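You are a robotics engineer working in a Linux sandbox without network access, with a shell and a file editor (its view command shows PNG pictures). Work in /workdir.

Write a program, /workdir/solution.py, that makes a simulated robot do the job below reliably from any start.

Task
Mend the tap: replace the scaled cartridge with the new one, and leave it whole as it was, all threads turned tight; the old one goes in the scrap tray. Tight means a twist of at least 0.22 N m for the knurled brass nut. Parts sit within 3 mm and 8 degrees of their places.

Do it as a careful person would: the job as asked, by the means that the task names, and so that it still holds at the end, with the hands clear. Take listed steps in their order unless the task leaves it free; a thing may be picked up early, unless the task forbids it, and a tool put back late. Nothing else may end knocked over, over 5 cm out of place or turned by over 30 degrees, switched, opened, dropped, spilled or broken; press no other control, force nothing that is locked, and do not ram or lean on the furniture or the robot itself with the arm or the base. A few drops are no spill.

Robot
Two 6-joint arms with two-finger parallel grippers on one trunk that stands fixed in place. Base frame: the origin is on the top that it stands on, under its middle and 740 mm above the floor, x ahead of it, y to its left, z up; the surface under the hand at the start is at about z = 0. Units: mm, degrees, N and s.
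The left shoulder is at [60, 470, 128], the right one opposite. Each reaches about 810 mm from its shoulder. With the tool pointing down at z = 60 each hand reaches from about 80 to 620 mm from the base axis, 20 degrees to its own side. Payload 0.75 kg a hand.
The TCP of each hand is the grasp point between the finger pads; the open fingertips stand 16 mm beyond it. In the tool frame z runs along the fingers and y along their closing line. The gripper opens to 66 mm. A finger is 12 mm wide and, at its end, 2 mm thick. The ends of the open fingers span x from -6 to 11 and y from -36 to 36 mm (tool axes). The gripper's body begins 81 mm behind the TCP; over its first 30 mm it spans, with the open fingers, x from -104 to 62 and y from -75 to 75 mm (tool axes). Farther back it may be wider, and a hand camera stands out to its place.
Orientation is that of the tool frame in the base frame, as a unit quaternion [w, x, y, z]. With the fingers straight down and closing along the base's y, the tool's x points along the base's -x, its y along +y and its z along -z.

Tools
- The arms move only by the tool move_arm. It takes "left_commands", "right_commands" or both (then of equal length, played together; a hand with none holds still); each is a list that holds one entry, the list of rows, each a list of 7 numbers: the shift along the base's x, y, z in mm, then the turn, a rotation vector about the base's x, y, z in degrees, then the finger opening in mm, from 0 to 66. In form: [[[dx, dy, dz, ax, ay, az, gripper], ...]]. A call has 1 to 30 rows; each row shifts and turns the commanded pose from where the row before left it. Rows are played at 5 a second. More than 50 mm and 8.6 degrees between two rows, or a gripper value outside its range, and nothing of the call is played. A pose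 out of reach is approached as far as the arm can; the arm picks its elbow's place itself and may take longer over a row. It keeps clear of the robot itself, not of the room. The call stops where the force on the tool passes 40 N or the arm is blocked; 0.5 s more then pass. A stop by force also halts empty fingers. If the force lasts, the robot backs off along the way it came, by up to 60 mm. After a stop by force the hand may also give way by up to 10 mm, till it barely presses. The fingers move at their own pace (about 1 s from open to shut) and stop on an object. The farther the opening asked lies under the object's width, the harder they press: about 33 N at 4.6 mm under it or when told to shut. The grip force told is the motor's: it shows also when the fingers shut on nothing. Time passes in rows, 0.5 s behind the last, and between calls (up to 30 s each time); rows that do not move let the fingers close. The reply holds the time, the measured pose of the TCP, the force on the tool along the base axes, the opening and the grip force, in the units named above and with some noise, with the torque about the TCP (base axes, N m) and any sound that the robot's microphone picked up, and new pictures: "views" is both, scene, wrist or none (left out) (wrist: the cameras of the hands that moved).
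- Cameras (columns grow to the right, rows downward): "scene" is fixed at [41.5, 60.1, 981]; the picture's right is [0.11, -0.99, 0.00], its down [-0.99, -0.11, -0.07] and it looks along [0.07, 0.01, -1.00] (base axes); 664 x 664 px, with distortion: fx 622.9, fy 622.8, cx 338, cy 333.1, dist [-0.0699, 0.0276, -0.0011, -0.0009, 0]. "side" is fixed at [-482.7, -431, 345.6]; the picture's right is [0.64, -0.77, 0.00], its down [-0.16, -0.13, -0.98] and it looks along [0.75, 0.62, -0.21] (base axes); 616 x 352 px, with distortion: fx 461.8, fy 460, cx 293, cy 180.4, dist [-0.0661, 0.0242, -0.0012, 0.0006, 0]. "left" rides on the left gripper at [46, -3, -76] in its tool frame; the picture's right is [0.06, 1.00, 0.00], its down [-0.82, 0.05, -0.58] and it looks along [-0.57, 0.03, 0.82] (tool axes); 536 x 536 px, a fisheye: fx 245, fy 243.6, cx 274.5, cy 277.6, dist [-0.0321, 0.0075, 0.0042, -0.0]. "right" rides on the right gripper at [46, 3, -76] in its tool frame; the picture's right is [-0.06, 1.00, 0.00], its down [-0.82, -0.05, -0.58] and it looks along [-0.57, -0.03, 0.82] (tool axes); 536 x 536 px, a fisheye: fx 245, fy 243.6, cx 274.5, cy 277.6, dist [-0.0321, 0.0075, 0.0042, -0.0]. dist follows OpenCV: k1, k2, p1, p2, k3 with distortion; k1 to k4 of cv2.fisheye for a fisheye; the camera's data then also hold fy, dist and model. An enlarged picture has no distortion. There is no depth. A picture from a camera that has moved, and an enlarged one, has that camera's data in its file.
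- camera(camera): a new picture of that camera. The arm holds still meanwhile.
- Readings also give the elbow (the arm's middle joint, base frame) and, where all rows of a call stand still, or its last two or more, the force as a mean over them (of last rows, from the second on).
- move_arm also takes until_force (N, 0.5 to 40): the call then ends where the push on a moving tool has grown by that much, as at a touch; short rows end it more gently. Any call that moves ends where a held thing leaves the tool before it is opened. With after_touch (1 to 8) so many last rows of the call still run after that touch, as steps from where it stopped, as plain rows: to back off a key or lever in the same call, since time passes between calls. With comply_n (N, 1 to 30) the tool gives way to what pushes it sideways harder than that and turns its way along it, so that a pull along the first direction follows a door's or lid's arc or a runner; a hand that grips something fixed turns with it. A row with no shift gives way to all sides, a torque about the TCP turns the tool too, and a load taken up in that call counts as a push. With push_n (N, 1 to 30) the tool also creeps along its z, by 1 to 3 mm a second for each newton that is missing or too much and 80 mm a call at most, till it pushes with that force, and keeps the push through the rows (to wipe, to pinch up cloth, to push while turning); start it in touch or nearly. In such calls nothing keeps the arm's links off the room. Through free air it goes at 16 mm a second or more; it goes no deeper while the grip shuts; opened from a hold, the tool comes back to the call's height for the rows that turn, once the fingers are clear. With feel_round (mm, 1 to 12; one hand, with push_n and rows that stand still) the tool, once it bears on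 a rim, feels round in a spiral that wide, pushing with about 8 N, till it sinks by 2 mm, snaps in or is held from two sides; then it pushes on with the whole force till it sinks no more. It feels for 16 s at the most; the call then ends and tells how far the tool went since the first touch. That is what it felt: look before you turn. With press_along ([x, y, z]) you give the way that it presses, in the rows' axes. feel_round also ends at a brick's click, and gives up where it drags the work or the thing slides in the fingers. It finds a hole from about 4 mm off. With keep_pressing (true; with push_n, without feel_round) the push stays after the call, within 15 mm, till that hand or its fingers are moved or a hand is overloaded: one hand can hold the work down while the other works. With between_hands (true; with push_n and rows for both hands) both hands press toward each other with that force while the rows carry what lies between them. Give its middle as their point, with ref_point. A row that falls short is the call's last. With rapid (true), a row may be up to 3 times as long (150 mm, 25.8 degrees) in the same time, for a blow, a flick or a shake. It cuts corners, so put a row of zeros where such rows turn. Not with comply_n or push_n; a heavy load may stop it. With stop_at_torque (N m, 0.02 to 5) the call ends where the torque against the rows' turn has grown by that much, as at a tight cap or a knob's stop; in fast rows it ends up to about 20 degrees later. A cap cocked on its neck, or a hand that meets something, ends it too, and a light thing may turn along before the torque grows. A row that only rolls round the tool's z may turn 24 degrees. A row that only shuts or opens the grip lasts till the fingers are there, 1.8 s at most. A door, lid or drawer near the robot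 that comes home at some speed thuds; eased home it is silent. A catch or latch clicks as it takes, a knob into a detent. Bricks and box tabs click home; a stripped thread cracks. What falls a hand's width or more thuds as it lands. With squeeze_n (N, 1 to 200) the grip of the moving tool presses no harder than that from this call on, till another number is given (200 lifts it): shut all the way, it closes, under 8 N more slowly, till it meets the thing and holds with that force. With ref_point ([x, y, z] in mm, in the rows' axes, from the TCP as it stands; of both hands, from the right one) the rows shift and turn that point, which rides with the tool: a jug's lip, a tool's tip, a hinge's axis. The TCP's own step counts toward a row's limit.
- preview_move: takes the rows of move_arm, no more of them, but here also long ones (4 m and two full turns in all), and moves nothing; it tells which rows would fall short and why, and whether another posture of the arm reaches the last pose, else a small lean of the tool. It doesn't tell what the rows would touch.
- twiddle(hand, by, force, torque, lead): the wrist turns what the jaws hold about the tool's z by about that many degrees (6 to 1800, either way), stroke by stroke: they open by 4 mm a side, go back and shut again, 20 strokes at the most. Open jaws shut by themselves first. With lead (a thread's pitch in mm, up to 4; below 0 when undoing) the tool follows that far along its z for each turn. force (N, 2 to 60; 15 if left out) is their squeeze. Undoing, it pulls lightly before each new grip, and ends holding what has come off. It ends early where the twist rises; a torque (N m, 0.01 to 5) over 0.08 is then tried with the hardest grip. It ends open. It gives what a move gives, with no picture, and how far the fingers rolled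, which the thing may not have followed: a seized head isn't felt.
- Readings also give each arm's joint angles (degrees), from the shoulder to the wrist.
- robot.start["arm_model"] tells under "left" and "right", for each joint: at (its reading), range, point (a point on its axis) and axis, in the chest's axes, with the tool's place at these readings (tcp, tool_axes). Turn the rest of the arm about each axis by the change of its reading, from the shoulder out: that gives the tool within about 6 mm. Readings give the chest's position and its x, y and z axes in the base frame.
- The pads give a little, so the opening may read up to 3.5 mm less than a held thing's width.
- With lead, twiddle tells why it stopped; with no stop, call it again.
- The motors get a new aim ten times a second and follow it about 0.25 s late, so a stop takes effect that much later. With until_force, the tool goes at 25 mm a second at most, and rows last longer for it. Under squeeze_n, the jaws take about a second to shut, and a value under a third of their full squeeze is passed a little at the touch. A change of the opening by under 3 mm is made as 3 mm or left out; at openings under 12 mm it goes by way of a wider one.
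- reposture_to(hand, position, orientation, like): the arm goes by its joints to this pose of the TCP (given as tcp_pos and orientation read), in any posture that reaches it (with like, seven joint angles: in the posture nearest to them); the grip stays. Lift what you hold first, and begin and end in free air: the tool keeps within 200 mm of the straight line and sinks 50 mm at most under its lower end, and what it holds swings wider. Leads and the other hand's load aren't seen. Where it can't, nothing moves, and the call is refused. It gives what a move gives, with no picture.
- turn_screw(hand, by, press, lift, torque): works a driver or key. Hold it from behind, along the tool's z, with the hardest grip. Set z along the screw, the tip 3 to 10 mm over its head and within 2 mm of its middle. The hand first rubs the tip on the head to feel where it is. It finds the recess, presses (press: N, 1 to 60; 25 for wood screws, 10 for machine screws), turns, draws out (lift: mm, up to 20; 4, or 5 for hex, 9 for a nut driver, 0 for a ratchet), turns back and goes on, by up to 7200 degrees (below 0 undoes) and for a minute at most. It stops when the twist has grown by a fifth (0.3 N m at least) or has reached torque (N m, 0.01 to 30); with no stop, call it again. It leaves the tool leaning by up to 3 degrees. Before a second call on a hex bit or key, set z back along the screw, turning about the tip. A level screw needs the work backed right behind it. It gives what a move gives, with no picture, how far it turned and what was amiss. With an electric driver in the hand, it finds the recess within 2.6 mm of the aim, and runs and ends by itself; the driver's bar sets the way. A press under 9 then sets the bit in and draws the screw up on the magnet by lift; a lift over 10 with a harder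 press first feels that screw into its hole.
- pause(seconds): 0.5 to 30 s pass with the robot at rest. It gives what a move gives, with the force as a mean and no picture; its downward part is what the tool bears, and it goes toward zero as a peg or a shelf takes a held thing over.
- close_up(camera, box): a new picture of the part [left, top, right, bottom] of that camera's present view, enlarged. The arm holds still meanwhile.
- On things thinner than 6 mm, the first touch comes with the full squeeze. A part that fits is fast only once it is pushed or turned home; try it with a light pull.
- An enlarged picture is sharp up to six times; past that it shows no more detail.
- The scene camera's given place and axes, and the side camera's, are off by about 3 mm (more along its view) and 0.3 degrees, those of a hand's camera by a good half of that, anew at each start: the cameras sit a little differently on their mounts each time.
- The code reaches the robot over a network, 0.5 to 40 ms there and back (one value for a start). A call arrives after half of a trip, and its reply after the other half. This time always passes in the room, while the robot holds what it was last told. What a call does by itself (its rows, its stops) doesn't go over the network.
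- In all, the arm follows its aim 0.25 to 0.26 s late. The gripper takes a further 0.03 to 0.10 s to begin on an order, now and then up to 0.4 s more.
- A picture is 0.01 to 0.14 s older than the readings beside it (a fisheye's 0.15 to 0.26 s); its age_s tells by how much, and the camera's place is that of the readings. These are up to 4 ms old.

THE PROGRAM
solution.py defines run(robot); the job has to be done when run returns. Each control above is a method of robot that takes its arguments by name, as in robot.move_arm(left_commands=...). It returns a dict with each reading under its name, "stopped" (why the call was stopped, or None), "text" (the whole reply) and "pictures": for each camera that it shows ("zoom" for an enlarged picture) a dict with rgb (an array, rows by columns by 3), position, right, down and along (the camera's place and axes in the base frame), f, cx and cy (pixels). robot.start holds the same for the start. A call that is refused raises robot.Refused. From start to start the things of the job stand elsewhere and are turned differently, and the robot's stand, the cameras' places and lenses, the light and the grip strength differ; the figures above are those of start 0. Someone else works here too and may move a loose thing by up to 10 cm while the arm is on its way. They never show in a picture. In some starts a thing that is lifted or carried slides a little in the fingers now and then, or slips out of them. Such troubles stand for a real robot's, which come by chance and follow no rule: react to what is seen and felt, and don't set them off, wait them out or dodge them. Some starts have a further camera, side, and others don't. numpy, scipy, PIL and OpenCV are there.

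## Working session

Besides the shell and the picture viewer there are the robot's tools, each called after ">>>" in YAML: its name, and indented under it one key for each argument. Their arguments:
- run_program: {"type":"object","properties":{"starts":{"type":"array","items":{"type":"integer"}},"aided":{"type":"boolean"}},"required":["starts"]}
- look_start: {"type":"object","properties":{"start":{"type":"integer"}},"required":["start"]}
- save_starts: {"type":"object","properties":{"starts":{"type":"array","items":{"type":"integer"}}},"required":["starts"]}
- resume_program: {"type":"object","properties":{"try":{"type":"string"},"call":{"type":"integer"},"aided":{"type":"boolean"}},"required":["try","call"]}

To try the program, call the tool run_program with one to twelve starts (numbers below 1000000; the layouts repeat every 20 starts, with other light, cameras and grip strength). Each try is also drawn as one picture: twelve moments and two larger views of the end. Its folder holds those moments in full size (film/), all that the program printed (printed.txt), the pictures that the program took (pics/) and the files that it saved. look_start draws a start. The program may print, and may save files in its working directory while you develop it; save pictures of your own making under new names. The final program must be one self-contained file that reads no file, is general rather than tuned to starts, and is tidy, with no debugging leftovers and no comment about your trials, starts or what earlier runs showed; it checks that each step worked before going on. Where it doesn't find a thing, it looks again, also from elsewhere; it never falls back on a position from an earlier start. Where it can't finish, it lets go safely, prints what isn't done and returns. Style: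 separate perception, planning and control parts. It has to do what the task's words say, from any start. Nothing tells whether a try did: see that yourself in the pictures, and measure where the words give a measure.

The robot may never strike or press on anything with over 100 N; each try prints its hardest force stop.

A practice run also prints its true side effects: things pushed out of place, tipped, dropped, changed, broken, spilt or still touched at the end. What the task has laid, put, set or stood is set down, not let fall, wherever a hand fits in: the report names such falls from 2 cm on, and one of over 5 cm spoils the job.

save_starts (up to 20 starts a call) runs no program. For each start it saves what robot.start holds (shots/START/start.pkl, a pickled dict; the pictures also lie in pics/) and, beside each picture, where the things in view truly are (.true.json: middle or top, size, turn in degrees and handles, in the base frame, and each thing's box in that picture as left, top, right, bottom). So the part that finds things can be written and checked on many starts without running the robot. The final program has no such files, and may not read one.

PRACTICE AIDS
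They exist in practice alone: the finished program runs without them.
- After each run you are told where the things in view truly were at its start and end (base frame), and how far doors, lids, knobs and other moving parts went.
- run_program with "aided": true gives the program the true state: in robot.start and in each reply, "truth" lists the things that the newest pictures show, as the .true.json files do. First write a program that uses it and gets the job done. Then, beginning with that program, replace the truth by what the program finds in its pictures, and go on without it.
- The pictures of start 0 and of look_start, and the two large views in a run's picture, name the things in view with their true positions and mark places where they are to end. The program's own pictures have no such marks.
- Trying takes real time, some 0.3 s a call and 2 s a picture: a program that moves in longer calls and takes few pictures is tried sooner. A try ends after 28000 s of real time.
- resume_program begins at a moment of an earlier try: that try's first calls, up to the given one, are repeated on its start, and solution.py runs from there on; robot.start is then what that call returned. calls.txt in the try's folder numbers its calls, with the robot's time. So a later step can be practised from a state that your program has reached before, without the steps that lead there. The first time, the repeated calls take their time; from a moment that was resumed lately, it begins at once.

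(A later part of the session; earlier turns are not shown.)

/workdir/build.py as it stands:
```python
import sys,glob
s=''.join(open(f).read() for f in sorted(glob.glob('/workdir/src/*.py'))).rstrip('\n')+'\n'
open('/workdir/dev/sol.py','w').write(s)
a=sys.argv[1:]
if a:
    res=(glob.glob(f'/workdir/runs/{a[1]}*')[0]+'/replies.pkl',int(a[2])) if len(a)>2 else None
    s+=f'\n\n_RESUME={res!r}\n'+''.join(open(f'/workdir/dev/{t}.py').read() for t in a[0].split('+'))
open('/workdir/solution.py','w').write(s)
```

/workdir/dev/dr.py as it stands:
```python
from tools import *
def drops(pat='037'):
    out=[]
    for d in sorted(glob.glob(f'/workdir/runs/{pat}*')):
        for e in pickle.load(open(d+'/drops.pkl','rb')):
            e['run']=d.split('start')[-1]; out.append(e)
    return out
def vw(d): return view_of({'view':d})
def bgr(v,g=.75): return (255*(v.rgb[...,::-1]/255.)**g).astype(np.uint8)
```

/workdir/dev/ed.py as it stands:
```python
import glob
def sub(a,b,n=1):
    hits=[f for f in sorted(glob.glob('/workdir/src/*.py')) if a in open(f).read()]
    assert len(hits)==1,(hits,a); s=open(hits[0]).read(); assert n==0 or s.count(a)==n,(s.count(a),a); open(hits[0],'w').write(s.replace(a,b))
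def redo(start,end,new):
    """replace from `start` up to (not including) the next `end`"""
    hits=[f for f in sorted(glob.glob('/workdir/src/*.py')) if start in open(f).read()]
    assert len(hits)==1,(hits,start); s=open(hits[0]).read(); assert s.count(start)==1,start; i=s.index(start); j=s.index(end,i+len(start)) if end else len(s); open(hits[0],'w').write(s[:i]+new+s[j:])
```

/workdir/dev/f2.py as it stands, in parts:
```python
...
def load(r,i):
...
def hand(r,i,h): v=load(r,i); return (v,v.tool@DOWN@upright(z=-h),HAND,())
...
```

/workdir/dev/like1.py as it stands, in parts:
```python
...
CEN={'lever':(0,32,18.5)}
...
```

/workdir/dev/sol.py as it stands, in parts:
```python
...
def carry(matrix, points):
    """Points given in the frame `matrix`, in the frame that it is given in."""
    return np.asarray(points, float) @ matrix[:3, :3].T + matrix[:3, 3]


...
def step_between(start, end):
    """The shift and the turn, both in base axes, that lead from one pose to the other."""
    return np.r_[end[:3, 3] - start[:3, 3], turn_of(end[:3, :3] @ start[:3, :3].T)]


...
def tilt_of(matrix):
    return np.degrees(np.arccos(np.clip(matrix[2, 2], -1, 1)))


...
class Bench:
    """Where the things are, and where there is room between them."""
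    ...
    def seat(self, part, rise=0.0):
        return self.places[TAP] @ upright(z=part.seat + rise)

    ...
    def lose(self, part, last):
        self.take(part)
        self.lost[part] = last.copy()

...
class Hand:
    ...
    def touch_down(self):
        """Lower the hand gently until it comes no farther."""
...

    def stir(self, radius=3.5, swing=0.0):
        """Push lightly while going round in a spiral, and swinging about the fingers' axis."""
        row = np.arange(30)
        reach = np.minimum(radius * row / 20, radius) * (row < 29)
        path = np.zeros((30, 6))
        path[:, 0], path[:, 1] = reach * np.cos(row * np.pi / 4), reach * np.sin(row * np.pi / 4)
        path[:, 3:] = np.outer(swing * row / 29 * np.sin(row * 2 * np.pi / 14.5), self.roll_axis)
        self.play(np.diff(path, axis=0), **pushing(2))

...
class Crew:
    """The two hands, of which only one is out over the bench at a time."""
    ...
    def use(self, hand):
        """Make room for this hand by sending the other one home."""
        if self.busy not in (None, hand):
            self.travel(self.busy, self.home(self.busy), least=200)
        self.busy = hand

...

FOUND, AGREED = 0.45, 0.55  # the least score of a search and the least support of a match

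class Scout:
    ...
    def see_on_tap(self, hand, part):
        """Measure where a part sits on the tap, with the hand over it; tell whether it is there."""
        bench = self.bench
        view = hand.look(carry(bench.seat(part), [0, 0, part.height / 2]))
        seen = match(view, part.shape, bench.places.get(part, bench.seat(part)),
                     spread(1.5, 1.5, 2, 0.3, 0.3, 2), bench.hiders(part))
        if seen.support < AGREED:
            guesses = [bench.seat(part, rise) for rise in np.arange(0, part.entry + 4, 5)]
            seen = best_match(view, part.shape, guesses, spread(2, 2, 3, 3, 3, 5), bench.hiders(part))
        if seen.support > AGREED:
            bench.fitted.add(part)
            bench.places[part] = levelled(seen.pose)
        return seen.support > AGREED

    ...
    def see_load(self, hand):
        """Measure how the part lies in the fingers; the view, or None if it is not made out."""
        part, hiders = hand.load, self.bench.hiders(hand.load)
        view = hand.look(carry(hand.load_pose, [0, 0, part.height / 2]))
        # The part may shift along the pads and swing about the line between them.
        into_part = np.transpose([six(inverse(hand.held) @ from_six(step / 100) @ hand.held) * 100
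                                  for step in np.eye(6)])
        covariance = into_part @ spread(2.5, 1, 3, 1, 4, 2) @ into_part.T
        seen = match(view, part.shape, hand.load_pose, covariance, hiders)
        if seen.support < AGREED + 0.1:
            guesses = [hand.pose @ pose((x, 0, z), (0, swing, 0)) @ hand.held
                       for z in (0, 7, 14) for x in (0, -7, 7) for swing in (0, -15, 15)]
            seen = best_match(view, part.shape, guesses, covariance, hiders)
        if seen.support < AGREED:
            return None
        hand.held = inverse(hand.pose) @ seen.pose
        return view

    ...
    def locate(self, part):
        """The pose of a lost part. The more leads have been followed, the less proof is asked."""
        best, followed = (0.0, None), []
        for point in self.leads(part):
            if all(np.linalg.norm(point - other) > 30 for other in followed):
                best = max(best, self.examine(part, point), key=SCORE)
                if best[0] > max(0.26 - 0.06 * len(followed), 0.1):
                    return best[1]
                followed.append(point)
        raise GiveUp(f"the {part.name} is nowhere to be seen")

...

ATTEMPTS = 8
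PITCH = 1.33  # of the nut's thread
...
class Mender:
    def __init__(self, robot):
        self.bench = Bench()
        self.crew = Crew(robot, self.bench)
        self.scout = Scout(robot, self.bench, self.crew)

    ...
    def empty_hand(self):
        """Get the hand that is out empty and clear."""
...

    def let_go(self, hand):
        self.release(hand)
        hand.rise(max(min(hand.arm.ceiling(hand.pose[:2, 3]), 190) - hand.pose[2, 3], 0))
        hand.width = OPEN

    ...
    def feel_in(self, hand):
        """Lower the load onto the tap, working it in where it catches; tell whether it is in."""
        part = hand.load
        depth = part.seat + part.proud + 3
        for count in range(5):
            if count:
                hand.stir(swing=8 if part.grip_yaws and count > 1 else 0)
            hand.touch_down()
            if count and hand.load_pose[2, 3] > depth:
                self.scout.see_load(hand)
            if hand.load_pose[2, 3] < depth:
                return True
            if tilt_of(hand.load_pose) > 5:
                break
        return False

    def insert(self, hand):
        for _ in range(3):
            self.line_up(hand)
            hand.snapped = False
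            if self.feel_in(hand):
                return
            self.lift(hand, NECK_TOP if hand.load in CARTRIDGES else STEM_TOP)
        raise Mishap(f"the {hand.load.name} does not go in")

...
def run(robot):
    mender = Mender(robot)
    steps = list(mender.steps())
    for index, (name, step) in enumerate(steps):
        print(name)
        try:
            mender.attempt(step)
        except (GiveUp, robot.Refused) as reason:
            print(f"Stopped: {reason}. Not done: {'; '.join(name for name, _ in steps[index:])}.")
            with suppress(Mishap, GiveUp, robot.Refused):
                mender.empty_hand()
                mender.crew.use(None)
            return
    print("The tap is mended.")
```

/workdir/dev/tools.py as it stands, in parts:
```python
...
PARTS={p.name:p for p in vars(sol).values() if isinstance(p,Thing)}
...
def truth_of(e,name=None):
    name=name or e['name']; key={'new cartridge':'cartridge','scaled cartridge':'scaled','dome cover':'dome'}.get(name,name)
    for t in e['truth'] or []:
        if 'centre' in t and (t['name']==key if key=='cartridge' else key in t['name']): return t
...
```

```bash
cd /workdir/dev; python - <<'E'
import pickle
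R=pickle.load(open('/tmp/like2.pkl','rb'))
print(' '.join(f"{r[0]}:{r[1]}={r[4]:.2f}{'' if r[5] else 'x'}" for r in sorted(R,key=lambda r:-r[4]) if not r[2]))
E
cat fall2.py; cat fall3.py | head -30
```

```text
40.5#36:nut=0.09x 40.7#37:nut=0.08x 40.7#96:nut=0.08x 38.7#21:dome=0.06x 40.5#87:nut=0.06x 40.7#66:nut=0.05x 40.11#121:leve=0.05x 40.5#42:nut=0.05x 40.7#102:nut=0.05x 40.5#15:leve=0.04x 40.7#55:nut=0.04x 40.5#97:nut=0.04x 40.7#86:nut=0.04x 40.7#56:nut=0.04x 40.5#86:nut=0.04x 40.7#75:nut=0.04x 38.5#15:leve=0.04 40.5#41:nut=0.04x 40.11#101:dome=0.04x 40.5#66:nut=0.04x 40.7#46:nut=0.04x 40.5#39:nut=0.04 40.7#65:nut=0.04x 40.5#96:nut=0.04x 40.5#76:nut=0.03x 40.7#94:nut=0.03x 40.7#36:nut=0.03x 40.5#67:nut=0.03x 40.7#74:nut=0.03x 40.5#77:nut=0.03x 40.7#85:nut=0.03x 40.5#52:nut=0.03x 40.11#131:leve=0.03x 40.11#115:leve=0.03x 40.7#47:nut=0.02x 40.11#127:leve=0.02x 40.7#76:nut=0.02x 40.11#120:leve=0.01x 40.7#57:nut=0.01x 40.5#17:leve=0.01x 40.5#51:nut=0.01x 40.7#95:nut=0.00x 40.7#100:nut=-0.07x
from dr import *
import time
CEN={'lever':(0,32,18.5)}
def setup(e):
    pl=e['places']; return [vw(d) for d in e['views'][:2]],[(BOARD,pl['tap'])]+[(SHAPES[n],pl[n]) for n in e['fitted']]
def one(i):
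    e=D[i]; part=PARTS[e['part']]; t=e['truth']; c=np.array(t['centre']); views,hid=setup(e); ontap=c[2]>60
    xy=e['places']['tap'][:2,3] if ontap else c[:2]+np.random.default_rng(i).uniform(-8,8,2)
    t0=time.time(); s,P=Likeness(views,part,np.r_[xy,100 if ontap else 20],hid).find(ontap)
    err=carry(P,CEN.get(part.name,(0,0,part.height/2)))-c
    bad=abs(tilt_of(P)-t['tilt'])>10 and part is not RING or np.abs(err).max()>7
    return f"{i} {part.name[:4]} t{t['tilt']}/{tilt_of(P):.0f} s{s:.2f}"+(f" BAD{np.round(err)}" if bad else ''),crop(overlay(views[0],[(part.contour,P,hid)]),views[0],c,130),time.time()-t0
def neg(a):
    i,name,ontap=a; e=D[i]; views,hid=setup(e); c=np.array(e['truth']['centre'])
    s,P=Likeness(views,PARTS[name],np.r_[c[:2],100 if ontap else 20],hid).find(ontap); return f"{i}:{name[:4]}{'T' if ontap else ''} {s:.2f} z{P[2,3]:.0f} t{tilt_of(P):.0f}"
D=drops()
if __name__=='__main__':
    from multiprocessing import Pool
    if sys.argv[1:]==['neg']:
        A=[(25,'lever',1),(41,'lever',1),(9,'dome cover',1),(21,'dome cover',1),(5,'nut',1),(43,'nut',1),(44,'ring',1),(6,'ring',1),(44,'new cartridge',1),(0,'dome cover',0),(22,'dome cover',0),(3,'lever',0),(20,'lever',0),(11,'lever',0),(4,'scaled cartridge',0),(14,'nut',0),(28,'nut',0),(7,'scaled cartridge',0),(8,'ring',0),(25,'lever',0),(25,'dome cover',0),(5,'nut',0),(5,'scaled cartridge',0),(43,'dome cover',0),(37,'dome cover',0)]
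        print(*Pool(2).map(neg,A,1),sep=' | ')
    else:
        idx=[int(a) for a in sys.argv[1:]] or [i for i in range(len(D)) if i not in(2,17,35,38)]
        R=Pool(2).map(one,idx,1); print(*[r[0] for r in R],sep=' | '); print(max(r[2] for r in R))
        save([r[1] for r in R],8,200,[str(i) for i in idx])
from dr import *
D=drops(); out=[]; ims=[]
for i,e in enumerate(D):
    part=PARTS[e['part']]; b=Bench(); c=np.array(e['truth']['centre'])
    for n,p in e['places'].items():
        if n!='junk': b.places[PARTS[n]]=p
    for f in D[:i]:
        if f['run']==e['run'] and f['truth']['centre'][2]<60: b.places[Thing('j',[Block(30,radius=45 if f['part']=='lever' else 25)])]=upright(*f['truth']['centre'][:2])
    allowed=lambda xy:b.heights(xy,8,{TRAY})<20
    v,v0=vw(e['scene']),vw(e['scene0'])
    C=clues(v,part,v0,allowed); d=[int(np.linalg.norm(x-c[:2])) for x in C[:4]]
    C2=clues(vw(e['first']),part,None,allowed); d2=[int(np.linalg.norm(x-c[:2])) for x in C2[:4]]
    print(i,part.name[:5],'TAP' if c[2]>60 else '',d,len(C),'hand',d2,len(C2),end=' | ' if i%2==0 else '\n')
    if sys.argv[1:] and str(i) in sys.argv[1:]:
        im=bgr(v).copy()
        for k,x in enumerate(C[:5]): cv2.putText(im,str(k),tuple(v.pixels(carry(inverse(v.pose),[*x,20])).astype(int).tolist()),0,.7,(255,0,255),2)
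        ims.append(im)
if ims: save(ims,3,520)
```

```bash
cd /workdir/dev; cat > e.py <<'E'
from ed import *
sub("if best[0] > max(0.26 - 0.06 * len(followed), 0.1):","if best[0] > max(0.1 - 0.02 * len(followed), 0.055):")
E
python e.py; cat > sup.py <<'E'
from dr import *
from like1 import CEN
rows={}
for pat in sys.argv[1:]:
  for d in sorted(glob.glob(f'/workdir/runs/{pat}*')):
    try: L=pickle.load(open(d+'/log.pkl','rb'))
    except Exception: continue
    L=[e for e in L if e['kind']=='match' and e['name'] in PARTS and e['name']!='tap' and e['by']!='see_lying']
    groups={}
    for e in L: groups.setdefault((e['name'],e['view']['rgb'].tobytes()[-200:],len(e['view']['rgb'])),[]).append(e)
    for g in groups.values():
        e=max(g,key=lambda e:e['support']); t=truth_of(e); part=PARTS[e['name']]
        where='load' if any(x['by']=='see_load' for x in g) else 'tap' if e['hiders'] else 'table'
        ok=t is not None and np.linalg.norm(carry(e['pose'],CEN.get(part.name,(0,0,part.height/2)))-t['centre'])<9 and abs(tilt_of(e['pose'])-t['tilt'])<10
        rows.setdefault((e['name'],where),[]).append((ok,e['support'],f"{d.split('/')[-1][1:3]}.{d.split('start')[-1]}#{e['n']}"))
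for k,r in sorted(rows.items()):
    g=sorted(x for x in r if x[0]); b=sorted((x for x in r if not x[0]),reverse=True)
    print(k,len(g),' '.join(f"{x[1]:.2f}" for x in g[:4]),g[0][2] if g else '','| wrong',len(b),' '.join(f"{x[2]}={x[1]:.2f}" for x in b[:4]))
E
python sup.py 031 034 035 038 039 040
```

```text
('dome cover', 'load') 70 0.66 0.69 0.70 0.71 35.23#20 | wrong 4 35.21#112=0.86 31.1#75=0.85 31.1#20=0.82 35.21#20=0.82
('dome cover', 'table') 58 0.59 0.60 0.68 0.70 35.23#22 | wrong 4 35.21#111=0.83 31.1#22=0.83 35.21#22=0.83 31.1#74=0.82
('dome cover', 'tap') 58 0.67 0.69 0.72 0.73 35.23#17 | wrong 3 35.21#17=0.86 35.21#114=0.86 31.1#17=0.83
('lever', 'load') 56 0.67 0.69 0.69 0.69 31.5#144 | wrong 4 35.21#14=0.81 35.21#117=0.78 31.1#80=0.76 34.8#118=0.67
('lever', 'table') 56 0.51 0.67 0.67 0.67 40.5#19 | wrong 12 35.21#16=0.77 35.21#116=0.75 31.1#16=0.74 31.1#79=0.73
('lever', 'tap') 53 0.64 0.64 0.64 0.66 35.19#121 | wrong 4 35.21#11=0.76 31.1#82=0.76 35.21#119=0.74 34.8#120=0.70
('new cartridge', 'load') 31 0.68 0.69 0.69 0.71 40.2#78 | wrong 4 35.21#60=0.77 35.16#93=0.77 31.1#60=0.75 34.8#71=0.74
('new cartridge', 'table') 63 0.63 0.64 0.64 0.65 31.2#66 | wrong 2 35.16#95=0.73 35.16#89=0.71
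('new cartridge', 'tap') 23 0.63 0.64 0.67 0.68 35.23#71 | wrong 2 35.21#62=0.73 34.8#73=0.68
('nut', 'load') 51 0.76 0.77 0.77 0.78 35.23#106 | wrong 4 31.1#26=0.86 35.21#107=0.86 35.21#26=0.84 31.1#70=0.82
('nut', 'table') 53 0.62 0.64 0.65 0.66 34.7#28 | wrong 4 31.1#28=0.81 35.21#106=0.79 31.1#69=0.79 35.21#28=0.78
('nut', 'tap') 59 0.56 0.56 0.56 0.57 34.8#110 | wrong 14 35.21#23=0.88 35.21#109=0.70 31.1#72=0.65 40.5#82=0.50
('ring', 'load') 51 0.55 0.56 0.56 0.58 35.15#84 | wrong 8 35.21#102=0.77 31.1#33=0.73 35.21#33=0.73 40.2#96=0.73
('ring', 'table') 55 0.69 0.70 0.71 0.73 35.23#73 | wrong 6 40.2#49=0.82 40.2#95=0.82 35.21#99=0.82 31.1#64=0.81
('ring', 'tap') 49 0.72 0.76 0.77 0.78 31.2#29 | wrong 6 40.2#98=0.87 35.21#29=0.85 35.21#104=0.85 34.8#31=0.80
('scaled cartridge', 'load') 47 0.67 0.67 0.71 0.72 35.23#41 | wrong 3 34.8#58=0.75 34.12#41=0.74 34.8#43=0.73
('scaled cartridge', 'table') 70 0.68 0.69 0.70 0.70 35.23#45 | wrong 2 34.12#52=0.76 34.8#55=0.72
('scaled cartridge', 'tap') 58 0.58 0.59 0.59 0.61 34.8#40 | wrong 3 35.21#45=0.76 35.21#30=0.72 31.1#45=0.69
```

```bash
cd /workdir/dev; sed -i "s/t\['centre'\])<9/t['centre'])<15/" sup.py; python sup.py 031 034 035 038 039 040 | sed 's/^\(([^)]*)\).*|/\1/' | grep -v "wrong 0"
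```

```text
('lever', 'table') wrong 8 34.9#131=0.41 34.9#140=0.41 34.9#137=0.40 34.9#134=0.39
('nut', 'tap') wrong 11 40.5#82=0.50 40.5#62=0.48 40.7#69=0.48 40.7#80=0.48
('ring', 'load') wrong 1 40.2#96=0.73
('ring', 'table') wrong 2 40.2#49=0.82 40.2#95=0.82
('ring', 'tap') wrong 1 40.2#98=0.87
```

```bash
cd /workdir/dev; cat > e.py <<'E'
from ed import *
sub("FOUND, AGREED = 0.45, 0.55 ","FOUND, AGREED = 0.45, 0.53 ")
sub('''        if seen.support < AGREED:
            self.bench.lose(part, known)''','''        if seen.support < AGREED - 0.05:
            self.bench.lose(part, known)''')
sub("if seen.support < AGREED + 0.1:","if seen.support < AGREED + 0.12:")
sub('''        if seen.support < AGREED:
            return None
        hand.held''','''        if seen.support < AGREED - 0.03:
            return None
        hand.held''')
sub("ATTEMPTS = 8","ATTEMPTS = 10")
sub('''    def let_go(self, hand):
''','''    def withdraw(self):
        """Break the job off: put down what is held, if need be on what is below, and move clear."""
        def put_down():
            if self.crew.busy and self.crew.busy.load:
                self.crew.busy.touch_down()
                self.let_go(self.crew.busy)

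        for step in (self.empty_hand, put_down, partial(self.crew.use, None)):
            with suppress(Mishap, GiveUp, self.robot.Refused):
                step()

    def let_go(self, hand):
''')
sub('''        self.bench = Bench()
        self.crew = Crew(robot, self.bench)''','''        self.robot, self.bench = robot, Bench()
        self.crew = Crew(robot, self.bench)''')
sub('''            with suppress(Mishap, GiveUp, robot.Refused):
                mender.empty_hand()
                mender.crew.use(None)
            return
''','''            mender.withdraw()
            return
''')
E
python e.py; cd ..; python build.py dbg; cat dev/sum.py
```

```text
import sys,glob,re,pickle,numpy as np
import os; LOW=float(os.environ.get('LOW',.0))
for pat in sys.argv[1:]:
  for d in sorted(glob.glob(f'/workdir/runs/{pat}*')):
    try: L=open(d+'/log.txt').read().splitlines()
    except FileNotFoundError: continue
    step='';out=[];st={}
    want=False
    for l in L:
        if want and ' true ' in l: out.append('        -> '+l.strip()[:40]+' ... '+l[l.index(' true '):]); want=False
        if 'left the tool' in l and '!!' in l: want=True; l=re.sub(r'\(\w+ hand\): the held.*measured one','LEFT',l)
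        elif 'left the tool' in l: continue
        if not l.startswith(' '): step=l.replace('take off the','-').replace('fit the','+').replace('put the scaled cartridge into the scrap tray','scrap').replace(' ','')[:6]; continue
        if not l.startswith('   ') and f'[{step}] {l.strip()}' not in out: out.append(f'[{step}] {l.strip()}')
        if ' stir ' in l: st[step]=st.get(step,0)+1
        if '!!' in l and 'torque grew' not in l and '/ snap' not in l and '/ pop' not in l: out.append(f'[{step}] {l.strip()[:130]}')
    G=pickle.load(open(d+'/log.pkl','rb')); mins={}
    for i,e in enumerate(G):
        if e['kind']=='match':
            same=i+1<len(G) and G[i+1]['kind']=='match' and G[i+1]['name']==e['name'] and G[i+1]['by']=='best_match' and e['support']<=.8
            if not same and e['support']<LOW: out.append(f"low #{e['n']} {e['name']} {e['by']} {e['support']:.2f}")
            if e['by']=='see_load' and e['support']>.6:
                dd=np.linalg.inv(e['guess'])@e['pose']; t=np.degrees(np.arccos(min(dd[2,2],1)))
                if t>6 or np.linalg.norm(dd[:3,3])>7: out.append(f"slide #{e['n']} {e['name']} {np.round(dd[:3,3],1)} {t:.0f}deg")
    print(d.split('/')[-1],'stirs',st,'|',[l for l in L if not l.startswith(' ')][-1][:70]); 
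    for o in out[:14]: print('     ',o)
```

>>> run_program:
  starts: [9,13,25,26,27,28,29,30,31,32,33,34]
  aided: true

```text
start 9: the program ran to its end; ended at 597 s after 371 calls; force stops 0; side effects: none; picture: runs/041_start9/film.png
truly, at the start (base frame, mm): cartridge middle [207.0, 20.0, 43.0], turned 7.0 degrees; chrome dome cover middle [271.0, 100.0, 87.0], turned -180.0 degrees; chrome tap lever middle [271.0, 132.0, 135.0], turned 180.0 degrees; scrap tray top [349.0, -110.0, 4.0], turned 83.0 degrees; scrap tray middle [349.0, -110.0, 15.0], turned 83.0 degrees; tap leaflet middle [609.0, 193.0, 133.0], turned -96.0 degrees
truly, at the end (base frame, mm): cartridge middle [271.0, 99.0, 91.0], turned 179.0 degrees; chrome dome cover middle [271.0, 100.0, 87.0], turned -179.0 degrees; chrome tap lever middle [270.0, 132.0, 135.0], turned -178.0 degrees; scaled cartridge middle [347.0, -112.0, 47.0], turned 141.0 degrees; scrap tray top [349.0, -110.0, 4.0], turned 83.0 degrees
The tap is mended.

start 13: the program ran to its end; ended at 701 s after 403 calls; force stops 0; side effects: none; picture: runs/041_start13/film.png
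truly, at the start (base frame, mm): cartridge middle [174.0, 118.0, 43.0], turned 171.0 degrees; chrome dome cover middle [271.0, 100.0, 87.0], turned -180.0 degrees; chrome tap lever middle [271.0, 132.0, 135.0], turned -180.0 degrees; scrap tray top [288.0, -104.0, 4.0], turned 24.0 degrees; scrap tray middle [288.0, -104.0, 15.0], turned 24.0 degrees; tap leaflet middle [507.0, 155.0, 133.0], turned -90.0 degrees
truly, at the end (base frame, mm): cartridge middle [271.0, 98.0, 91.0], turned 179.0 degrees; chrome dome cover middle [271.0, 100.0, 87.0], turned -176.0 degrees; chrome tap lever middle [270.0, 132.0, 135.0], turned -178.0 degrees; scaled cartridge middle [285.0, -106.0, 47.0], turned 150.0 degrees; scrap tray top [288.0, -104.0, 4.0], turned 24.0 degrees
  the left arm stopped: stopped in row 16 (left hand): the held thing left the tool; the commanded pose is now the measured one
The tap is mended.

start 25: the program ran to its end; ended at 653 s after 382 calls; force stops 0; side effects: none; picture: runs/041_start25/film.png
truly, at the start (base frame, mm): cartridge middle [119.0, -29.0, 43.0], turned -45.0 degrees; chrome dome cover middle [271.0, 100.0, 87.0], turned -180.0 degrees; chrome tap lever middle [271.0, 132.0, 135.0], turned -180.0 degrees; scrap tray top [377.0, -146.0, 4.0], turned -125.0 degrees; tap leaflet middle [487.0, 310.0, 133.0], turned -99.0 degrees; scrap tray middle [377.0, -146.0, 15.0], turned -125.0 degrees
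truly, at the end (base frame, mm): cartridge middle [271.0, 99.0, 91.0], turned 179.0 degrees; chrome dome cover middle [271.0, 100.0, 87.0], turned -180.0 degrees; chrome tap lever middle [270.0, 132.0, 135.0], turned -179.0 degrees; scaled cartridge middle [370.0, -156.0, 47.0], turned 141.0 degrees; scrap tray top [377.0, -146.0, 4.0], turned -125.0 degrees; tap leaflet middle [487.0, 310.0, 133.0], turned -99.0 degrees
  the left arm stopped: stopped in row 7 (left hand): the held thing left the tool; the commanded pose is now the measured one
The tap is mended.

start 26: the program ran to its end; ended at 583 s after 355 calls; force stops 0; side effects: none; picture: runs/041_start26/film.png
truly, at the start (base frame, mm): cartridge middle [158.0, -1.0, 43.0], turned -128.0 degrees; chrome dome cover middle [121.0, 100.0, 87.0], turned -180.0 degrees; chrome tap lever middle [121.0, 132.0, 135.0], turned 180.0 degrees; scrap tray top [123.0, -162.0, 4.0], turned -89.0 degrees; tap leaflet middle [460.0, 332.0, 133.0], turned -69.0 degrees
truly, at the end (base frame, mm): cartridge middle [121.0, 98.0, 91.0], turned 180.0 degrees; chrome dome cover middle [121.0, 100.0, 87.0], turned -171.0 degrees; chrome tap lever middle [120.0, 132.0, 135.0], turned -179.0 degrees; scaled cartridge middle [122.0, -164.0, 47.0], turned 170.0 degrees; scrap tray top [123.0, -162.0, 4.0], turned -89.0 degrees; tap leaflet middle [460.0, 332.0, 133.0], turned -69.0 degrees
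The tap is mended.

start 27: the program ran to its end; ended at 646 s after 377 calls; force stops 0; side effects: none; picture: runs/041_start27/film.png
truly, at the start (base frame, mm): cartridge middle [194.0, -145.0, 43.0], turned 36.0 degrees; chrome dome cover middle [221.0, 0.0, 87.0], turned -180.0 degrees; chrome tap lever middle [221.0, 32.0, 135.0], turned -180.0 degrees; scrap tray top [224.0, -308.0, 4.0], turned -108.0 degrees; tap leaflet middle [441.0, 103.0, 133.0], turned -108.0 degrees; scrap tray middle [224.0, -308.0, 15.0], turned -108.0 degrees
truly, at the end (base frame, mm): cartridge middle [221.0, -1.0, 91.0], turned 179.0 degrees; chrome dome cover middle [221.0, 0.0, 87.0], turned 177.0 degrees; chrome tap lever middle [222.0, 32.0, 135.0], turned 179.0 degrees; scaled cartridge middle [222.0, -311.0, 47.0], turned 141.0 degrees; scrap tray top [224.0, -308.0, 4.0], turned -108.0 degrees; scrap tray middle [224.0, -308.0, 15.0], turned -108.0 degrees
The tap is mended.

start 28: the program ran to its end; ended at 637 s after 391 calls; force stops 0; side effects: none; picture: runs/041_start28/film.png
truly, at the start (base frame, mm): cartridge middle [149.0, 88.0, 43.0], turned -117.0 degrees; chrome dome cover middle [271.0, 100.0, 87.0], turned -180.0 degrees; chrome tap lever middle [271.0, 132.0, 135.0], turned -180.0 degrees; scrap tray top [267.0, -133.0, 4.0], turned -81.0 degrees; tap leaflet middle [495.0, 309.0, 133.0], turned -90.0 degrees; scrap tray middle [267.0, -133.0, 15.0], turned -81.0 degrees
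truly, at the end (base frame, mm): cartridge middle [271.0, 99.0, 91.0], turned -180.0 degrees; chrome dome cover middle [271.0, 100.0, 87.0], turned -179.0 degrees; chrome tap lever middle [271.0, 132.0, 135.0], turned 179.0 degrees; scaled cartridge middle [267.0, -134.0, 47.0], turned 151.0 degrees; scrap tray top [267.0, -133.0, 4.0], turned -81.0 degrees; tap leaflet middle [495.0, 309.0, 133.0], turned -90.0 degrees
The tap is mended.

start 29: the program ran to its end; ended at 614 s after 371 calls; force stops 0; side effects: none; picture: runs/041_start29/film.png
truly, at the start (base frame, mm): cartridge middle [207.0, 20.0, 43.0], turned 7.0 degrees; chrome dome cover middle [271.0, 100.0, 87.0], turned -180.0 degrees; chrome tap lever middle [271.0, 132.0, 135.0], turned 180.0 degrees; scrap tray top [349.0, -110.0, 4.0], turned 83.0 degrees; scrap tray middle [349.0, -110.0, 15.0], turned 83.0 degrees; tap leaflet middle [609.0, 193.0, 133.0], turned -96.0 degrees
truly, at the end (base frame, mm): cartridge middle [271.0, 99.0, 91.0], turned -178.0 degrees; chrome dome cover middle [271.0, 100.0, 87.0], turned -180.0 degrees; chrome tap lever middle [271.0, 132.0, 135.0], turned 180.0 degrees; scaled cartridge middle [348.0, -107.0, 47.0], turned 140.0 degrees; scrap tray top [349.0, -110.0, 4.0], turned 83.0 degrees
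The tap is mended.

start 30: the program ran to its end; ended at 585 s after 355 calls; force stops 0; side effects: none; picture: runs/041_start30/film.png
truly, at the start (base frame, mm): cartridge middle [302.0, 137.0, 43.0], turned 23.0 degrees; chrome dome cover middle [171.0, 100.0, 87.0], turned -180.0 degrees; chrome tap lever middle [171.0, 132.0, 135.0], turned 180.0 degrees; scrap tray top [116.0, -171.0, 4.0], turned 125.0 degrees; tap leaflet middle [464.0, 115.0, 133.0], turned -90.0 degrees
truly, at the end (base frame, mm): cartridge middle [171.0, 99.0, 91.0], turned -180.0 degrees; chrome dome cover middle [171.0, 100.0, 87.0], turned -166.0 degrees; chrome tap lever middle [170.0, 132.0, 135.0], turned -178.0 degrees; scaled cartridge middle [118.0, -175.0, 47.0], turned 170.0 degrees; scrap tray top [116.0, -171.0, 4.0], turned 125.0 degrees
The tap is mended.

start 31: the program ran to its end; ended at 727 s after 447 calls; force stops 0; side effects: none; picture: runs/041_start31/film.png
truly, at the start (base frame, mm): cartridge middle [5.0, -92.0, 43.0], turned 13.0 degrees; chrome dome cover middle [171.0, 50.0, 87.0], turned -180.0 degrees; chrome tap lever middle [171.0, 82.0, 135.0], turned -180.0 degrees; scrap tray top [276.0, -134.0, 4.0], turned -55.0 degrees; tap leaflet middle [446.0, 267.0, 133.0], turned -82.0 degrees; scrap tray middle [276.0, -134.0, 15.0], turned -55.0 degrees
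truly, at the end (base frame, mm): cartridge middle [171.0, 49.0, 91.0], turned -180.0 degrees; chrome dome cover middle [171.0, 50.0, 87.0], turned 169.0 degrees; chrome tap lever middle [171.0, 82.0, 135.0], turned 180.0 degrees; scaled cartridge middle [276.0, -137.0, 47.0], turned 149.0 degrees; scrap tray top [276.0, -134.0, 4.0], turned -55.0 degrees; tap leaflet middle [446.0, 267.0, 133.0], turned -82.0 degrees
  the new cartridge stood awkwardly and has been moved
The tap is mended.

start 32: the program ran to its end; ended at 566 s after 349 calls; force stops 0; side effects: none; picture: runs/041_start32/film.png
truly, at the start (base frame, mm): cartridge middle [285.0, 149.0, 43.0], turned -146.0 degrees; chrome dome cover middle [171.0, 100.0, 87.0], turned -180.0 degrees; chrome tap lever middle [171.0, 132.0, 135.0], turned 180.0 degrees; scrap tray top [112.0, -143.0, 4.0], turned -68.0 degrees; tap leaflet middle [468.0, 133.0, 133.0], turned -95.0 degrees
truly, at the end (base frame, mm): cartridge middle [171.0, 98.0, 91.0], turned 180.0 degrees; chrome dome cover middle [171.0, 100.0, 87.0], turned 178.0 degrees; chrome tap lever middle [171.0, 132.0, 135.0], turned 180.0 degrees; scaled cartridge middle [112.0, -149.0, 47.0], turned 170.0 degrees; scrap tray top [112.0, -143.0, 4.0], turned -68.0 degrees
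The tap is mended.

start 33: the program ran to its end; ended at 560 s after 339 calls; force stops 0; side effects: none; picture: runs/041_start33/film.png
truly, at the start (base frame, mm): cartridge middle [174.0, 118.0, 43.0], turned 171.0 degrees; chrome dome cover middle [271.0, 100.0, 87.0], turned -180.0 degrees; chrome tap lever middle [271.0, 132.0, 135.0], turned 180.0 degrees; scrap tray top [288.0, -104.0, 4.0], turned 24.0 degrees; tap leaflet middle [507.0, 155.0, 133.0], turned -90.0 degrees
truly, at the end (base frame, mm): cartridge middle [271.0, 99.0, 91.0], turned -179.0 degrees; chrome dome cover middle [271.0, 100.0, 87.0], turned 179.0 degrees; chrome tap lever middle [271.0, 132.0, 135.0], turned 180.0 degrees; scaled cartridge middle [287.0, -107.0, 47.0], turned 150.0 degrees; scrap tray top [288.0, -104.0, 4.0], turned 24.0 degrees
The tap is mended.

start 34: the program ran to its end; ended at 672 s after 398 calls; force stops 0; side effects: none; picture: runs/041_start34/film.png
truly, at the start (base frame, mm): cartridge middle [385.0, -82.0, 43.0], turned -154.0 degrees; chrome dome cover middle [271.0, 0.0, 87.0], turned -180.0 degrees; chrome tap lever middle [271.0, 32.0, 135.0], turned -180.0 degrees; scrap tray top [249.0, -162.0, 4.0], turned 5.0 degrees; scrap tray middle [249.0, -162.0, 15.0], turned 5.0 degrees; tap leaflet middle [528.0, 210.0, 133.0], turned -88.0 degrees
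truly, at the end (base frame, mm): cartridge middle [271.0, -2.0, 91.0], turned -179.0 degrees; chrome dome cover middle [271.0, 0.0, 87.0], turned 169.0 degrees; chrome tap lever middle [270.0, 32.0, 135.0], turned -178.0 degrees; scaled cartridge middle [248.0, -169.0, 47.0], turned 150.0 degrees; scrap tray top [249.0, -162.0, 4.0], turned 5.0 degrees; tap leaflet middle [528.0, 210.0, 133.0], turned -88.0 degrees; scrap tray middle [249.0, -162.0, 15.0], turned 5.0 degrees
  the left arm stopped: stopped in row 11 (left hand): the held thing left the tool; the commanded pose is now the measured one
The tap is mended.
```

```bash
cd /workdir; python dev/sum.py 041 | cut -c1-170; for d in runs/041*; do awk '/^fit the nut/{f=1} /^fit the dome/{f=0} f' $d/log.txt | grep -E " roll\[[0-9]" | awk '{print $NF=="" ? "" : $0}' | grep -oE "M-?[0-9.]+" | tr '\n' ' '; echo; done | head -4; awk '/^fit the nut/{f=1} /^fit the dome/{f=0} f' runs/041_start9/log.txt | tail -12 | cut -c1-150
```

```text
041_start13 stirs {'+newca': 4, '+nut': 3} | The tap is mended.
      [-domec] c40 t69.4 !! stopped in row 16 LEFT / None {}
              -> #20 t88 !! likeness dome cover at [328.  ...  true [322.0, 294.0] z0.0 y-152.0 t0
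      [-domec] #20 t88 !! likeness dome cover at [328. 292.  20.] s0.23 mid[322.8 290.5  29.1] t0 true [322.0, 294.0] z0.0 y-152.0 t0
041_start25 stirs {'+domec': 2} | The tap is mended.
      [-ring] c125 t203.0 !! stopped in row 7 LEFT / None {}
              -> #33 t224 !! likeness ring at [168. 180.  ...  true [168.0, 181.0] z0.0 y54.0 t180
      [-ring] #33 t224 !! likeness ring at [168. 180.  20.] s0.19 mid[163.  181.8   6.9] t9 true [168.0, 181.0] z0.0 y54.0 t180
041_start26 stirs {'+newca': 1} | The tap is mended.
041_start27 stirs {'+newca': 1, '+lever': 5} | The tap is mended.
041_start28 stirs {'+lever': 2} | The tap is mended.
041_start29 stirs {'+newca': 1, '+domec': 2} | The tap is mended.
041_start30 stirs {} | The tap is mended.
041_start31 stirs {} | The tap is mended.
      [+newca] c191 t306 !! swing_in right [  8.5 -95.   35.8] y-60 lean20
      [+newca] c205 t330 !! swing_in right [  81.1 -119.8   35.7] y-0 lean19 left0
      [+newca] the new cartridge stood awkwardly and has been moved
      [+newca] #89 t370 !! likeness new cartridge at [  80. -120.   20.] s0.15 mid[  79.  -122.8   29.7] t0 true [76.0, -120.0] z0.0 y74.0 t0
041_start32 stirs {} | The tap is mended.
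041_start33 stirs {'+lever': 1} | The tap is mended.
041_start34 stirs {'+newca': 1, '+nut': 1} | The tap is mended.
      [+nut] c247 t395.3 !! stopped in row 11 LEFT / None {}
              -> #70 t416 !! likeness nut at [288. 200.   ...  true [291.0, 201.0] z0.0 y-76.0 t0
      [+nut] #70 t416 !! likeness nut at [288. 200.  20.] s0.20 mid[295.  200.   17.1] t1 true [291.0, 201.0] z0.0 y-76.0 t0
041_start9 stirs {'+ring': 1} | The tap is mended.
M0.12 M0.07 M0.06 M0.13 M0.09 M0.10 M-0.31 
M0.09 M0.11 M0.08 M0.11 M0.13 M0.15 M-0.50 
M0.09 M0.10 M0.15 M0.02 M0.09 M0.09 M-0.20 
M0.11 M0.09 M0.13 M0.09 M0.13 M0.07 M-0.29 
    c282 set_fingers[66.0] x1 [269.6  94.  100.5] y-151 o66.0 M0.08 under [268.9  92.3  76.3]
    c283 roll[-179.8] x1 [269.   92.4 100.3] y28 o66.0 M-0.06 under [269.9  93.6  76.2]
    c287 settle x4 [269.3  94.7 101.2] y29 o66.0 M0.10 miss [ 0.4  0.3 -0.2 -0.   0.1  0.3]
    c288 set_fingers[0.0] x1 [269.3  94.5 101.1] y29 o45.6 M0.08 under [270.2  96.   76.9]
    c289 t482.0 !! stopped in row 6 (left hand): the torque grew by the amount asked; the commanded pose is now the measured one / None {'stop_at_torq
    c289 roll[180.0] x1 [269.6  94.8 101. ] y-7 o45.6 M-0.63 under [271.2  95.6  76.8]
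    c290 set_fingers[66.0] x1 [269.1  94.9 101. ] y-6 o66.0 M-0.07 under [270.7  95.7  76.8]
    c291 roll[-35.6] x1 [269.   94.1 101.1] y29 o66.0 M-0.04 under [269.8  95.6  76.9]
    c291 settle x0 [269.   94.1 101.1] y29 o66.0 M-0.04 miss [ 0.7  0.9 -0.1 -0.   0.   0.1]
    c292 set_fingers[0.0] x1 [268.9  94.6 101. ] y29 o46.1 M-0.04 under [269.7  96.2  76.8]
    c298 set_fingers[65.4] x1 [269.6  95.5 101.2] y18 o65.5 M0.04 under [270.7  96.9  77. ]
   #108 t494 match nut s0.59 [269.5  95.2  71.5] y-1.0 t0.2 d[-0.2  0.1 -0.5 -0.2  0.2  0. ] true [271.0, 100.0] z72.0 y-8.0 t0
```

```bash
cd /workdir/dev; cat > moved.py <<'E'
import pickle,glob,sys,numpy as np
for pat in sys.argv[1:]:
  for d in sorted(glob.glob(f'/workdir/runs/{pat}*')):
    try: R=pickle.load(open(d+'/replies.pkl','rb'))
    except Exception: continue
    last={}; out=[]; shut=[]
    for i,(n,r) in enumerate(R):
        for s in('left','right'):
            if r.get(s+'_finger_force',0)>3 and s+'_tcp_pos' in r: shut.append((i,np.array(r[s+'_tcp_pos'])))
        for t in r.get('truth') or []:
            if 'centre' not in t: continue
            c=np.array(t['centre'],float); k=t['name']
            if k in last:
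                j,p=last[k]
                if np.linalg.norm(c-p)>12 and not any(a>=j-1 and np.linalg.norm((q-p)[:2])<60 for a,q in shut): out.append(f"{k} c{j}-{i} t{r.get('time')} {p}->{c}")
            last[k]=(i,c)
    if out: print(d.split('/')[-1],out[:4])
E
python moved.py 031 034 035 041
```

```text
(no output)
```

```bash
cd /workdir; awk '/^fit the lever/{f=1} f' runs/041_start27/log.txt | cut -c1-175 | sed 's/^ *//; s/  */ /g' | tail -32; echo; awk '/^fit the new/{f=1} /^fit the ring/{f=0} f' runs/041_start13/log.txt | cut -c1-175 | sed 's/^ *//; s/  */ /g' | tail -30
```

```text
c325 set_fingers[0.0] x1 [119.2 142.5 17.2] y-101 o36.3 M0.01 under [119.2 142.6 -0.8]
#80 t549 match lever s0.78 [223.1 5.6 149.1] y-0.5 t0.9 d[ 0.4 0.1 0.8 0.5 -0.2 0.5] true [222.0, 32.0] z149.0 y179.0 t0
#81 t549 match tap s0.74 [222. 5.1 0.6] y-0.9 t0.1 d[-0.3 -0.2 0.6 -0.1 0.1 -0.1]
cal [ 2.7 0.3 0.3 -6.5 -2.5 -0.5] [-0.1 1.3 2.3] [ 0.3 -0.4 -0.5] [222.3 5.4 0. ] y-0.8 t0.0 res [ 0.1 0. -0.5] 1.0
c331 settle x3 [222.1 5.5 165.1] y-91 o36.3 M0.03 miss [-0.1 -0.1 0.1 -0. 0. -0.2]
c337 settle x6 [222.3 5.2 154.3] y-91 o36.3 M0.04 miss [-0.4 0.2 -0.2 -0.2 -0.3 -0. ]
c339 touch_down x2 [223.4 2.6 151.2] y-91 o36.3 M0.07 under [223.7 2.3 134.1]
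c340 stir x1 [223.1 6.2 148.8] y-92 o36.3 M-0.02 under [223.4 6.2 131.7]
c342 touch_down x2 [223.2 5.6 148.9] y-91 o36.3 M0.01 under [223.4 5.6 131.7]
#82 t574 match lever s0.78 [222.7 5.8 131.6] y-1.1 t0.4 d[ 0. 0. -0. 0. -0. -0.1] true [222.0, 32.0] z131.0 y179.0 t1
c344 stir x1 [223.3 6. 149.6] y-91 o36.3 M0.08 under [223.6 6. 132.4]
c346 touch_down x2 [223.1 5.2 149. ] y-91 o36.3 M0.06 under [223.4 5.2 131.8]
#83 t585 match lever s0.78 [222.9 5.4 132.1] y-1.0 t0.3 d[ 0.1 0.1 0. 0.1 -0.2 -0. ] true [222.0, 32.0] z131.0 y179.0 t0
c348 stir x1 [223.5 5.6 150. ] y-91 o36.3 M0.01 under [223.9 5.7 132.9]
c350 touch_down x2 [223.7 4.9 149.6] y-91 o36.3 M0.08 under [224. 4.9 132.5]
#84 t596 match lever s0.79 [223.3 5. 132.4] y-1.0 t0.2 d[-0.1 -0.1 -0. -0.1 0.1 0. ] true [223.0, 31.0] z132.0 y179.0 t1
c352 stir x1 [223.5 5.4 149.9] y-91 o36.3 M0.05 under [223.8 5.4 132.7]
c354 touch_down x2 [223.8 4.9 149.6] y-91 o36.3 M0.04 under [224.1 4.8 132.4]
#85 t606 match lever s0.78 [223.4 5.1 132.5] y-1.0 t0.3 d[ 0.1 0.2 0.1 0.2 -0.1 0. ] true [223.0, 31.0] z132.0 y179.0 t1
#86 t609 match lever s0.78 [222.4 4.3 149.2] y-1.2 t0.6 d[-0. -0.2 -0.1 -0.2 0.1 0. ] true [222.0, 30.0] z149.0 y179.0 t0
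#87 t609 match tap s0.71 [221.8 5.1 0.5] y-1.0 t0.1 d[-0.5 -0.3 0.5 -0.1 0.1 -0.2]
cal [ 2.7 0.3 0.3 -6.5 -2.5 -0.5] [-0.1 1.3 2.3] [ 0.3 -0.4 -0.5] [222.3 5.4 0. ] y-0.8 t0.0 res [ 0.2 0.1 -0.4] 1.0
c358 settle x0 [222. 4.2 166.3] y-92 o36.3 M-0.05 miss [-0.1 1.2 -1.1 -0.5 0.2 0.4]
c363 settle x5 [221.1 5. 153.8] y-91 o36.3 M-0.05 miss [ 0.8 0.5 0.3 0. 0.4 -0.1]
c365 touch_down x2 [221.3 6. 148.7] y-91 o36.3 M0.04 under [221.9 5.7 131.5]
c366 stir x1 [221.8 6.8 136. ] y-92 o36.3 M-0.04 under [222.5 6.4 118.8]
c368 touch_down x2 [221.7 6.7 135.8] y-92 o36.3 M-0.02 under [222.5 6.3 118.7]
c371 t634.6 !! None / snap {'push_n': 19, 'press_along': [0, 0, -1]}
c374 set_fingers[56.3] x1 [221.6 7.3 133.9] y-92 o56.5 M0.04 under [222.3 6.8 116.7]
#88 t640 match lever s0.71 [222. 5.6 116.8] y-0.7 t0.1 d[-0.3 0.2 -0.2 -0.1 -0.1 0.1] true [222.0, 32.0] z117.0 y179.0 t0
move the hands clear
The tap is mended.

#66 t320 match new cartridge s0.81 [174.5 113.7 -1.1] y-9.8 t0.2 d[-0.5 -0.4 -0.8 -0.2 0. -0. ] true [174.0, 118.0] z0.0 y171.0 t0
c180 settle x2 [172.7 115.8 119.2] y-100 o31.9 M-0.04 miss [ 1.8 -2.1 -0.3 0. 0.1 0.1]
c183 settle x2 [174.4 113.7 79.3] y-100 o31.9 M0.05 miss [0.1 0.1 0.6 0.2 0.1 0.1]
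c184 set_fingers[0.0] x1 [174.6 113.9 79.1] y-100 o8.0 M0.05 under [174.8 113.6 -1.9]
#67 t331 match new cartridge s0.83 [272.4 96.3 99.5] y-0.7 t0.3 d[-0.1 0.7 2.3 -0.1 0. -0.3] true [272.0, 100.0] z99.0 y180.0 t0
#68 t331 match tap s0.89 [271.5 95.5 0.8] y-0.2 t0.1 d[-0. 0.3 0.8 -0.1 -0.1 -0.1]
cal [-0.8 -0. -0. 3.3 -0.2 -1.7] [ 1.6 1.1 -1.9] [-0.3 0. -0.2] [271.5 95.3 0. ] y-0.1 t0.0 res [ 0.1 -0.3 -0.6] 1.9
c188 settle x1 [272.8 94. 172.7] y-90 o8.0 M-0.04 miss [-1.2 0.4 0. -0.3 -0.2 0.5]
c194 settle x6 [271.8 93. 162.4] y-90 o8.0 M-0.01 miss [-0.1 1.4 -0.7 -0.4 -0.2 0.3]
c196 touch_down x2 [273.4 90.3 158.3] y-90 o8.0 M-0.02 under [273.6 90.7 79.6]
c197 stir x1 [274. 92.8 158.5] y-90 o8.0 M-0.00 under [274.3 93.3 79.7]
c199 touch_down x2 [274.6 91.6 158.4] y-90 o8.0 M0.03 under [275. 91.7 79.7]
#69 t354 match new cartridge s0.78 [275.9 91.3 80.1] y-0.5 t0.6 d[ 0.1 0.1 0.2 -0. 0.1 -0.3] true [275.0, 95.0] z80.0 y-180.0 t1
c201 stir x1 [274.7 92.5 158.6] y-90 o8.0 M0.05 under [274.5 93. 80.1]
c203 touch_down x2 [275.2 91.5 158.5] y-90 o8.0 M0.05 under [275.1 91.6 80. ]
#70 t365 match new cartridge s0.78 [276. 91.5 80. ] y-0.2 t0.6 d[ 0.1 0. 0. 0. -0.1 0.1] true [276.0, 95.0] z80.0 y-180.0 t1
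c205 stir x1 [274.2 93. 158.4] y-89 o8.0 M0.08 under [274.3 93.6 79.9]
c207 touch_down x2 [275.2 91.5 158.4] y-90 o8.0 M-0.01 under [275.6 91.5 79.9]
#71 t376 match new cartridge s0.79 [276.2 91.1 79.9] y0.1 t0.7 d[ 0.1 0.1 0.1 0. -0.1 0.1] true [276.0, 95.0] z80.0 y-179.0 t1
c209 stir x1 [274.4 92.1 158.5] y-89 o8.0 M0.05 under [274.5 92.8 80.1]
c211 touch_down x2 [275.2 91. 158.5] y-90 o8.0 M0.08 under [275.6 91.3 80.1]
#72 t386 match new cartridge s0.77 [276.4 90.8 79.9] y0.0 t0.6 d[ 0. 0. -0. 0. -0. 0.] true [276.0, 95.0] z80.0 y-180.0 t1
#73 t389 match new cartridge s0.83 [271.2 94.6 93.1] y-0.3 t1.0 d[ 0.3 -0. -0.2 0. -0.3 0.1] true [271.0, 97.0] z93.0 y180.0 t1
#74 t389 match tap s0.87 [271.3 95.6 0.7] y-0.1 t0.1 d[-0.2 0.3 0.7 -0. -0.1 0. ]
cal [-0.8 0. -0. 3.3 -0.2 -1.8] [ 1.6 1.1 -1.9] [-0.3 0. -0.1] [271.5 95.3 0. ] y-0.1 t0.0 res [ 0.3 -0.3 -0.5] 2.0
c217 settle x2 [269.8 94.6 172.3] y-91 o8.0 M0.06 miss [ 2. -0.2 0.3 -0.1 0.3 0.6]
c223 settle x6 [272.3 93.3 160.2] y-90 o8.0 M0.05 miss [-0.6 1.1 1.4 -0.4 -0.1 -0.4]
c227 touch_down x4 [271.1 94.4 126.5] y-90 o8.0 M0.03 under [271.6 94.2 47.8]
c229 set_fingers[28.0] x1 [270.8 95.3 126.3] y-90 o27.9 M-0.04 under [271.1 95.4 47.7]
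#75 t410 match new cartridge s0.75 [271.6 95.6 48.2] y-0.4 t0.1 d[ 0.1 0.3 0.2 0. 0.1 -0.3] true [271.0, 99.0] z48.0 y-180.0 t0
```

```bash
cd /workdir/dev; cat > e.py <<'E'
from ed import *
redo('''    def stir(self, radius=3.5, swing=0.0):''','''        path[:, 3:] = np.outer''','''    def stir(self, drift, swing, radius=3.5):
        """Push lightly while going round in a spiral, and swinging about the fingers' axis.

        The middle of the spiral moves by `drift`.
        """
        row = np.arange(30)
        reach = np.minimum(radius * row / 20, radius) * (row < 29)
        path = np.zeros((30, 6))
        path[:, 0], path[:, 1] = reach * np.cos(row * np.pi / 4), reach * np.sin(row * np.pi / 4)
        path[:, :2] += np.outer(np.minimum(row / 6, 1), drift)
''')
sub('''        for count in range(5):
            if count:
                hand.stir(swing=8 if part.grip_yaws and count > 1 else 0)
''','''        for count in range(4):
            if count:
                miss = step_between(hand.load_pose, self.bench.seat(part))[:2]
                hand.stir(miss, swing=8 if part.grip_yaws and count > 1 else 0)
''')
sub('''    def insert(self, hand):
        for _ in range(3):''','''    def insert(self, hand):
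        for _ in range(4):''')
E
python e.py; cd ..; python build.py dbg+drop+ex22
```

```text
(no output)
```

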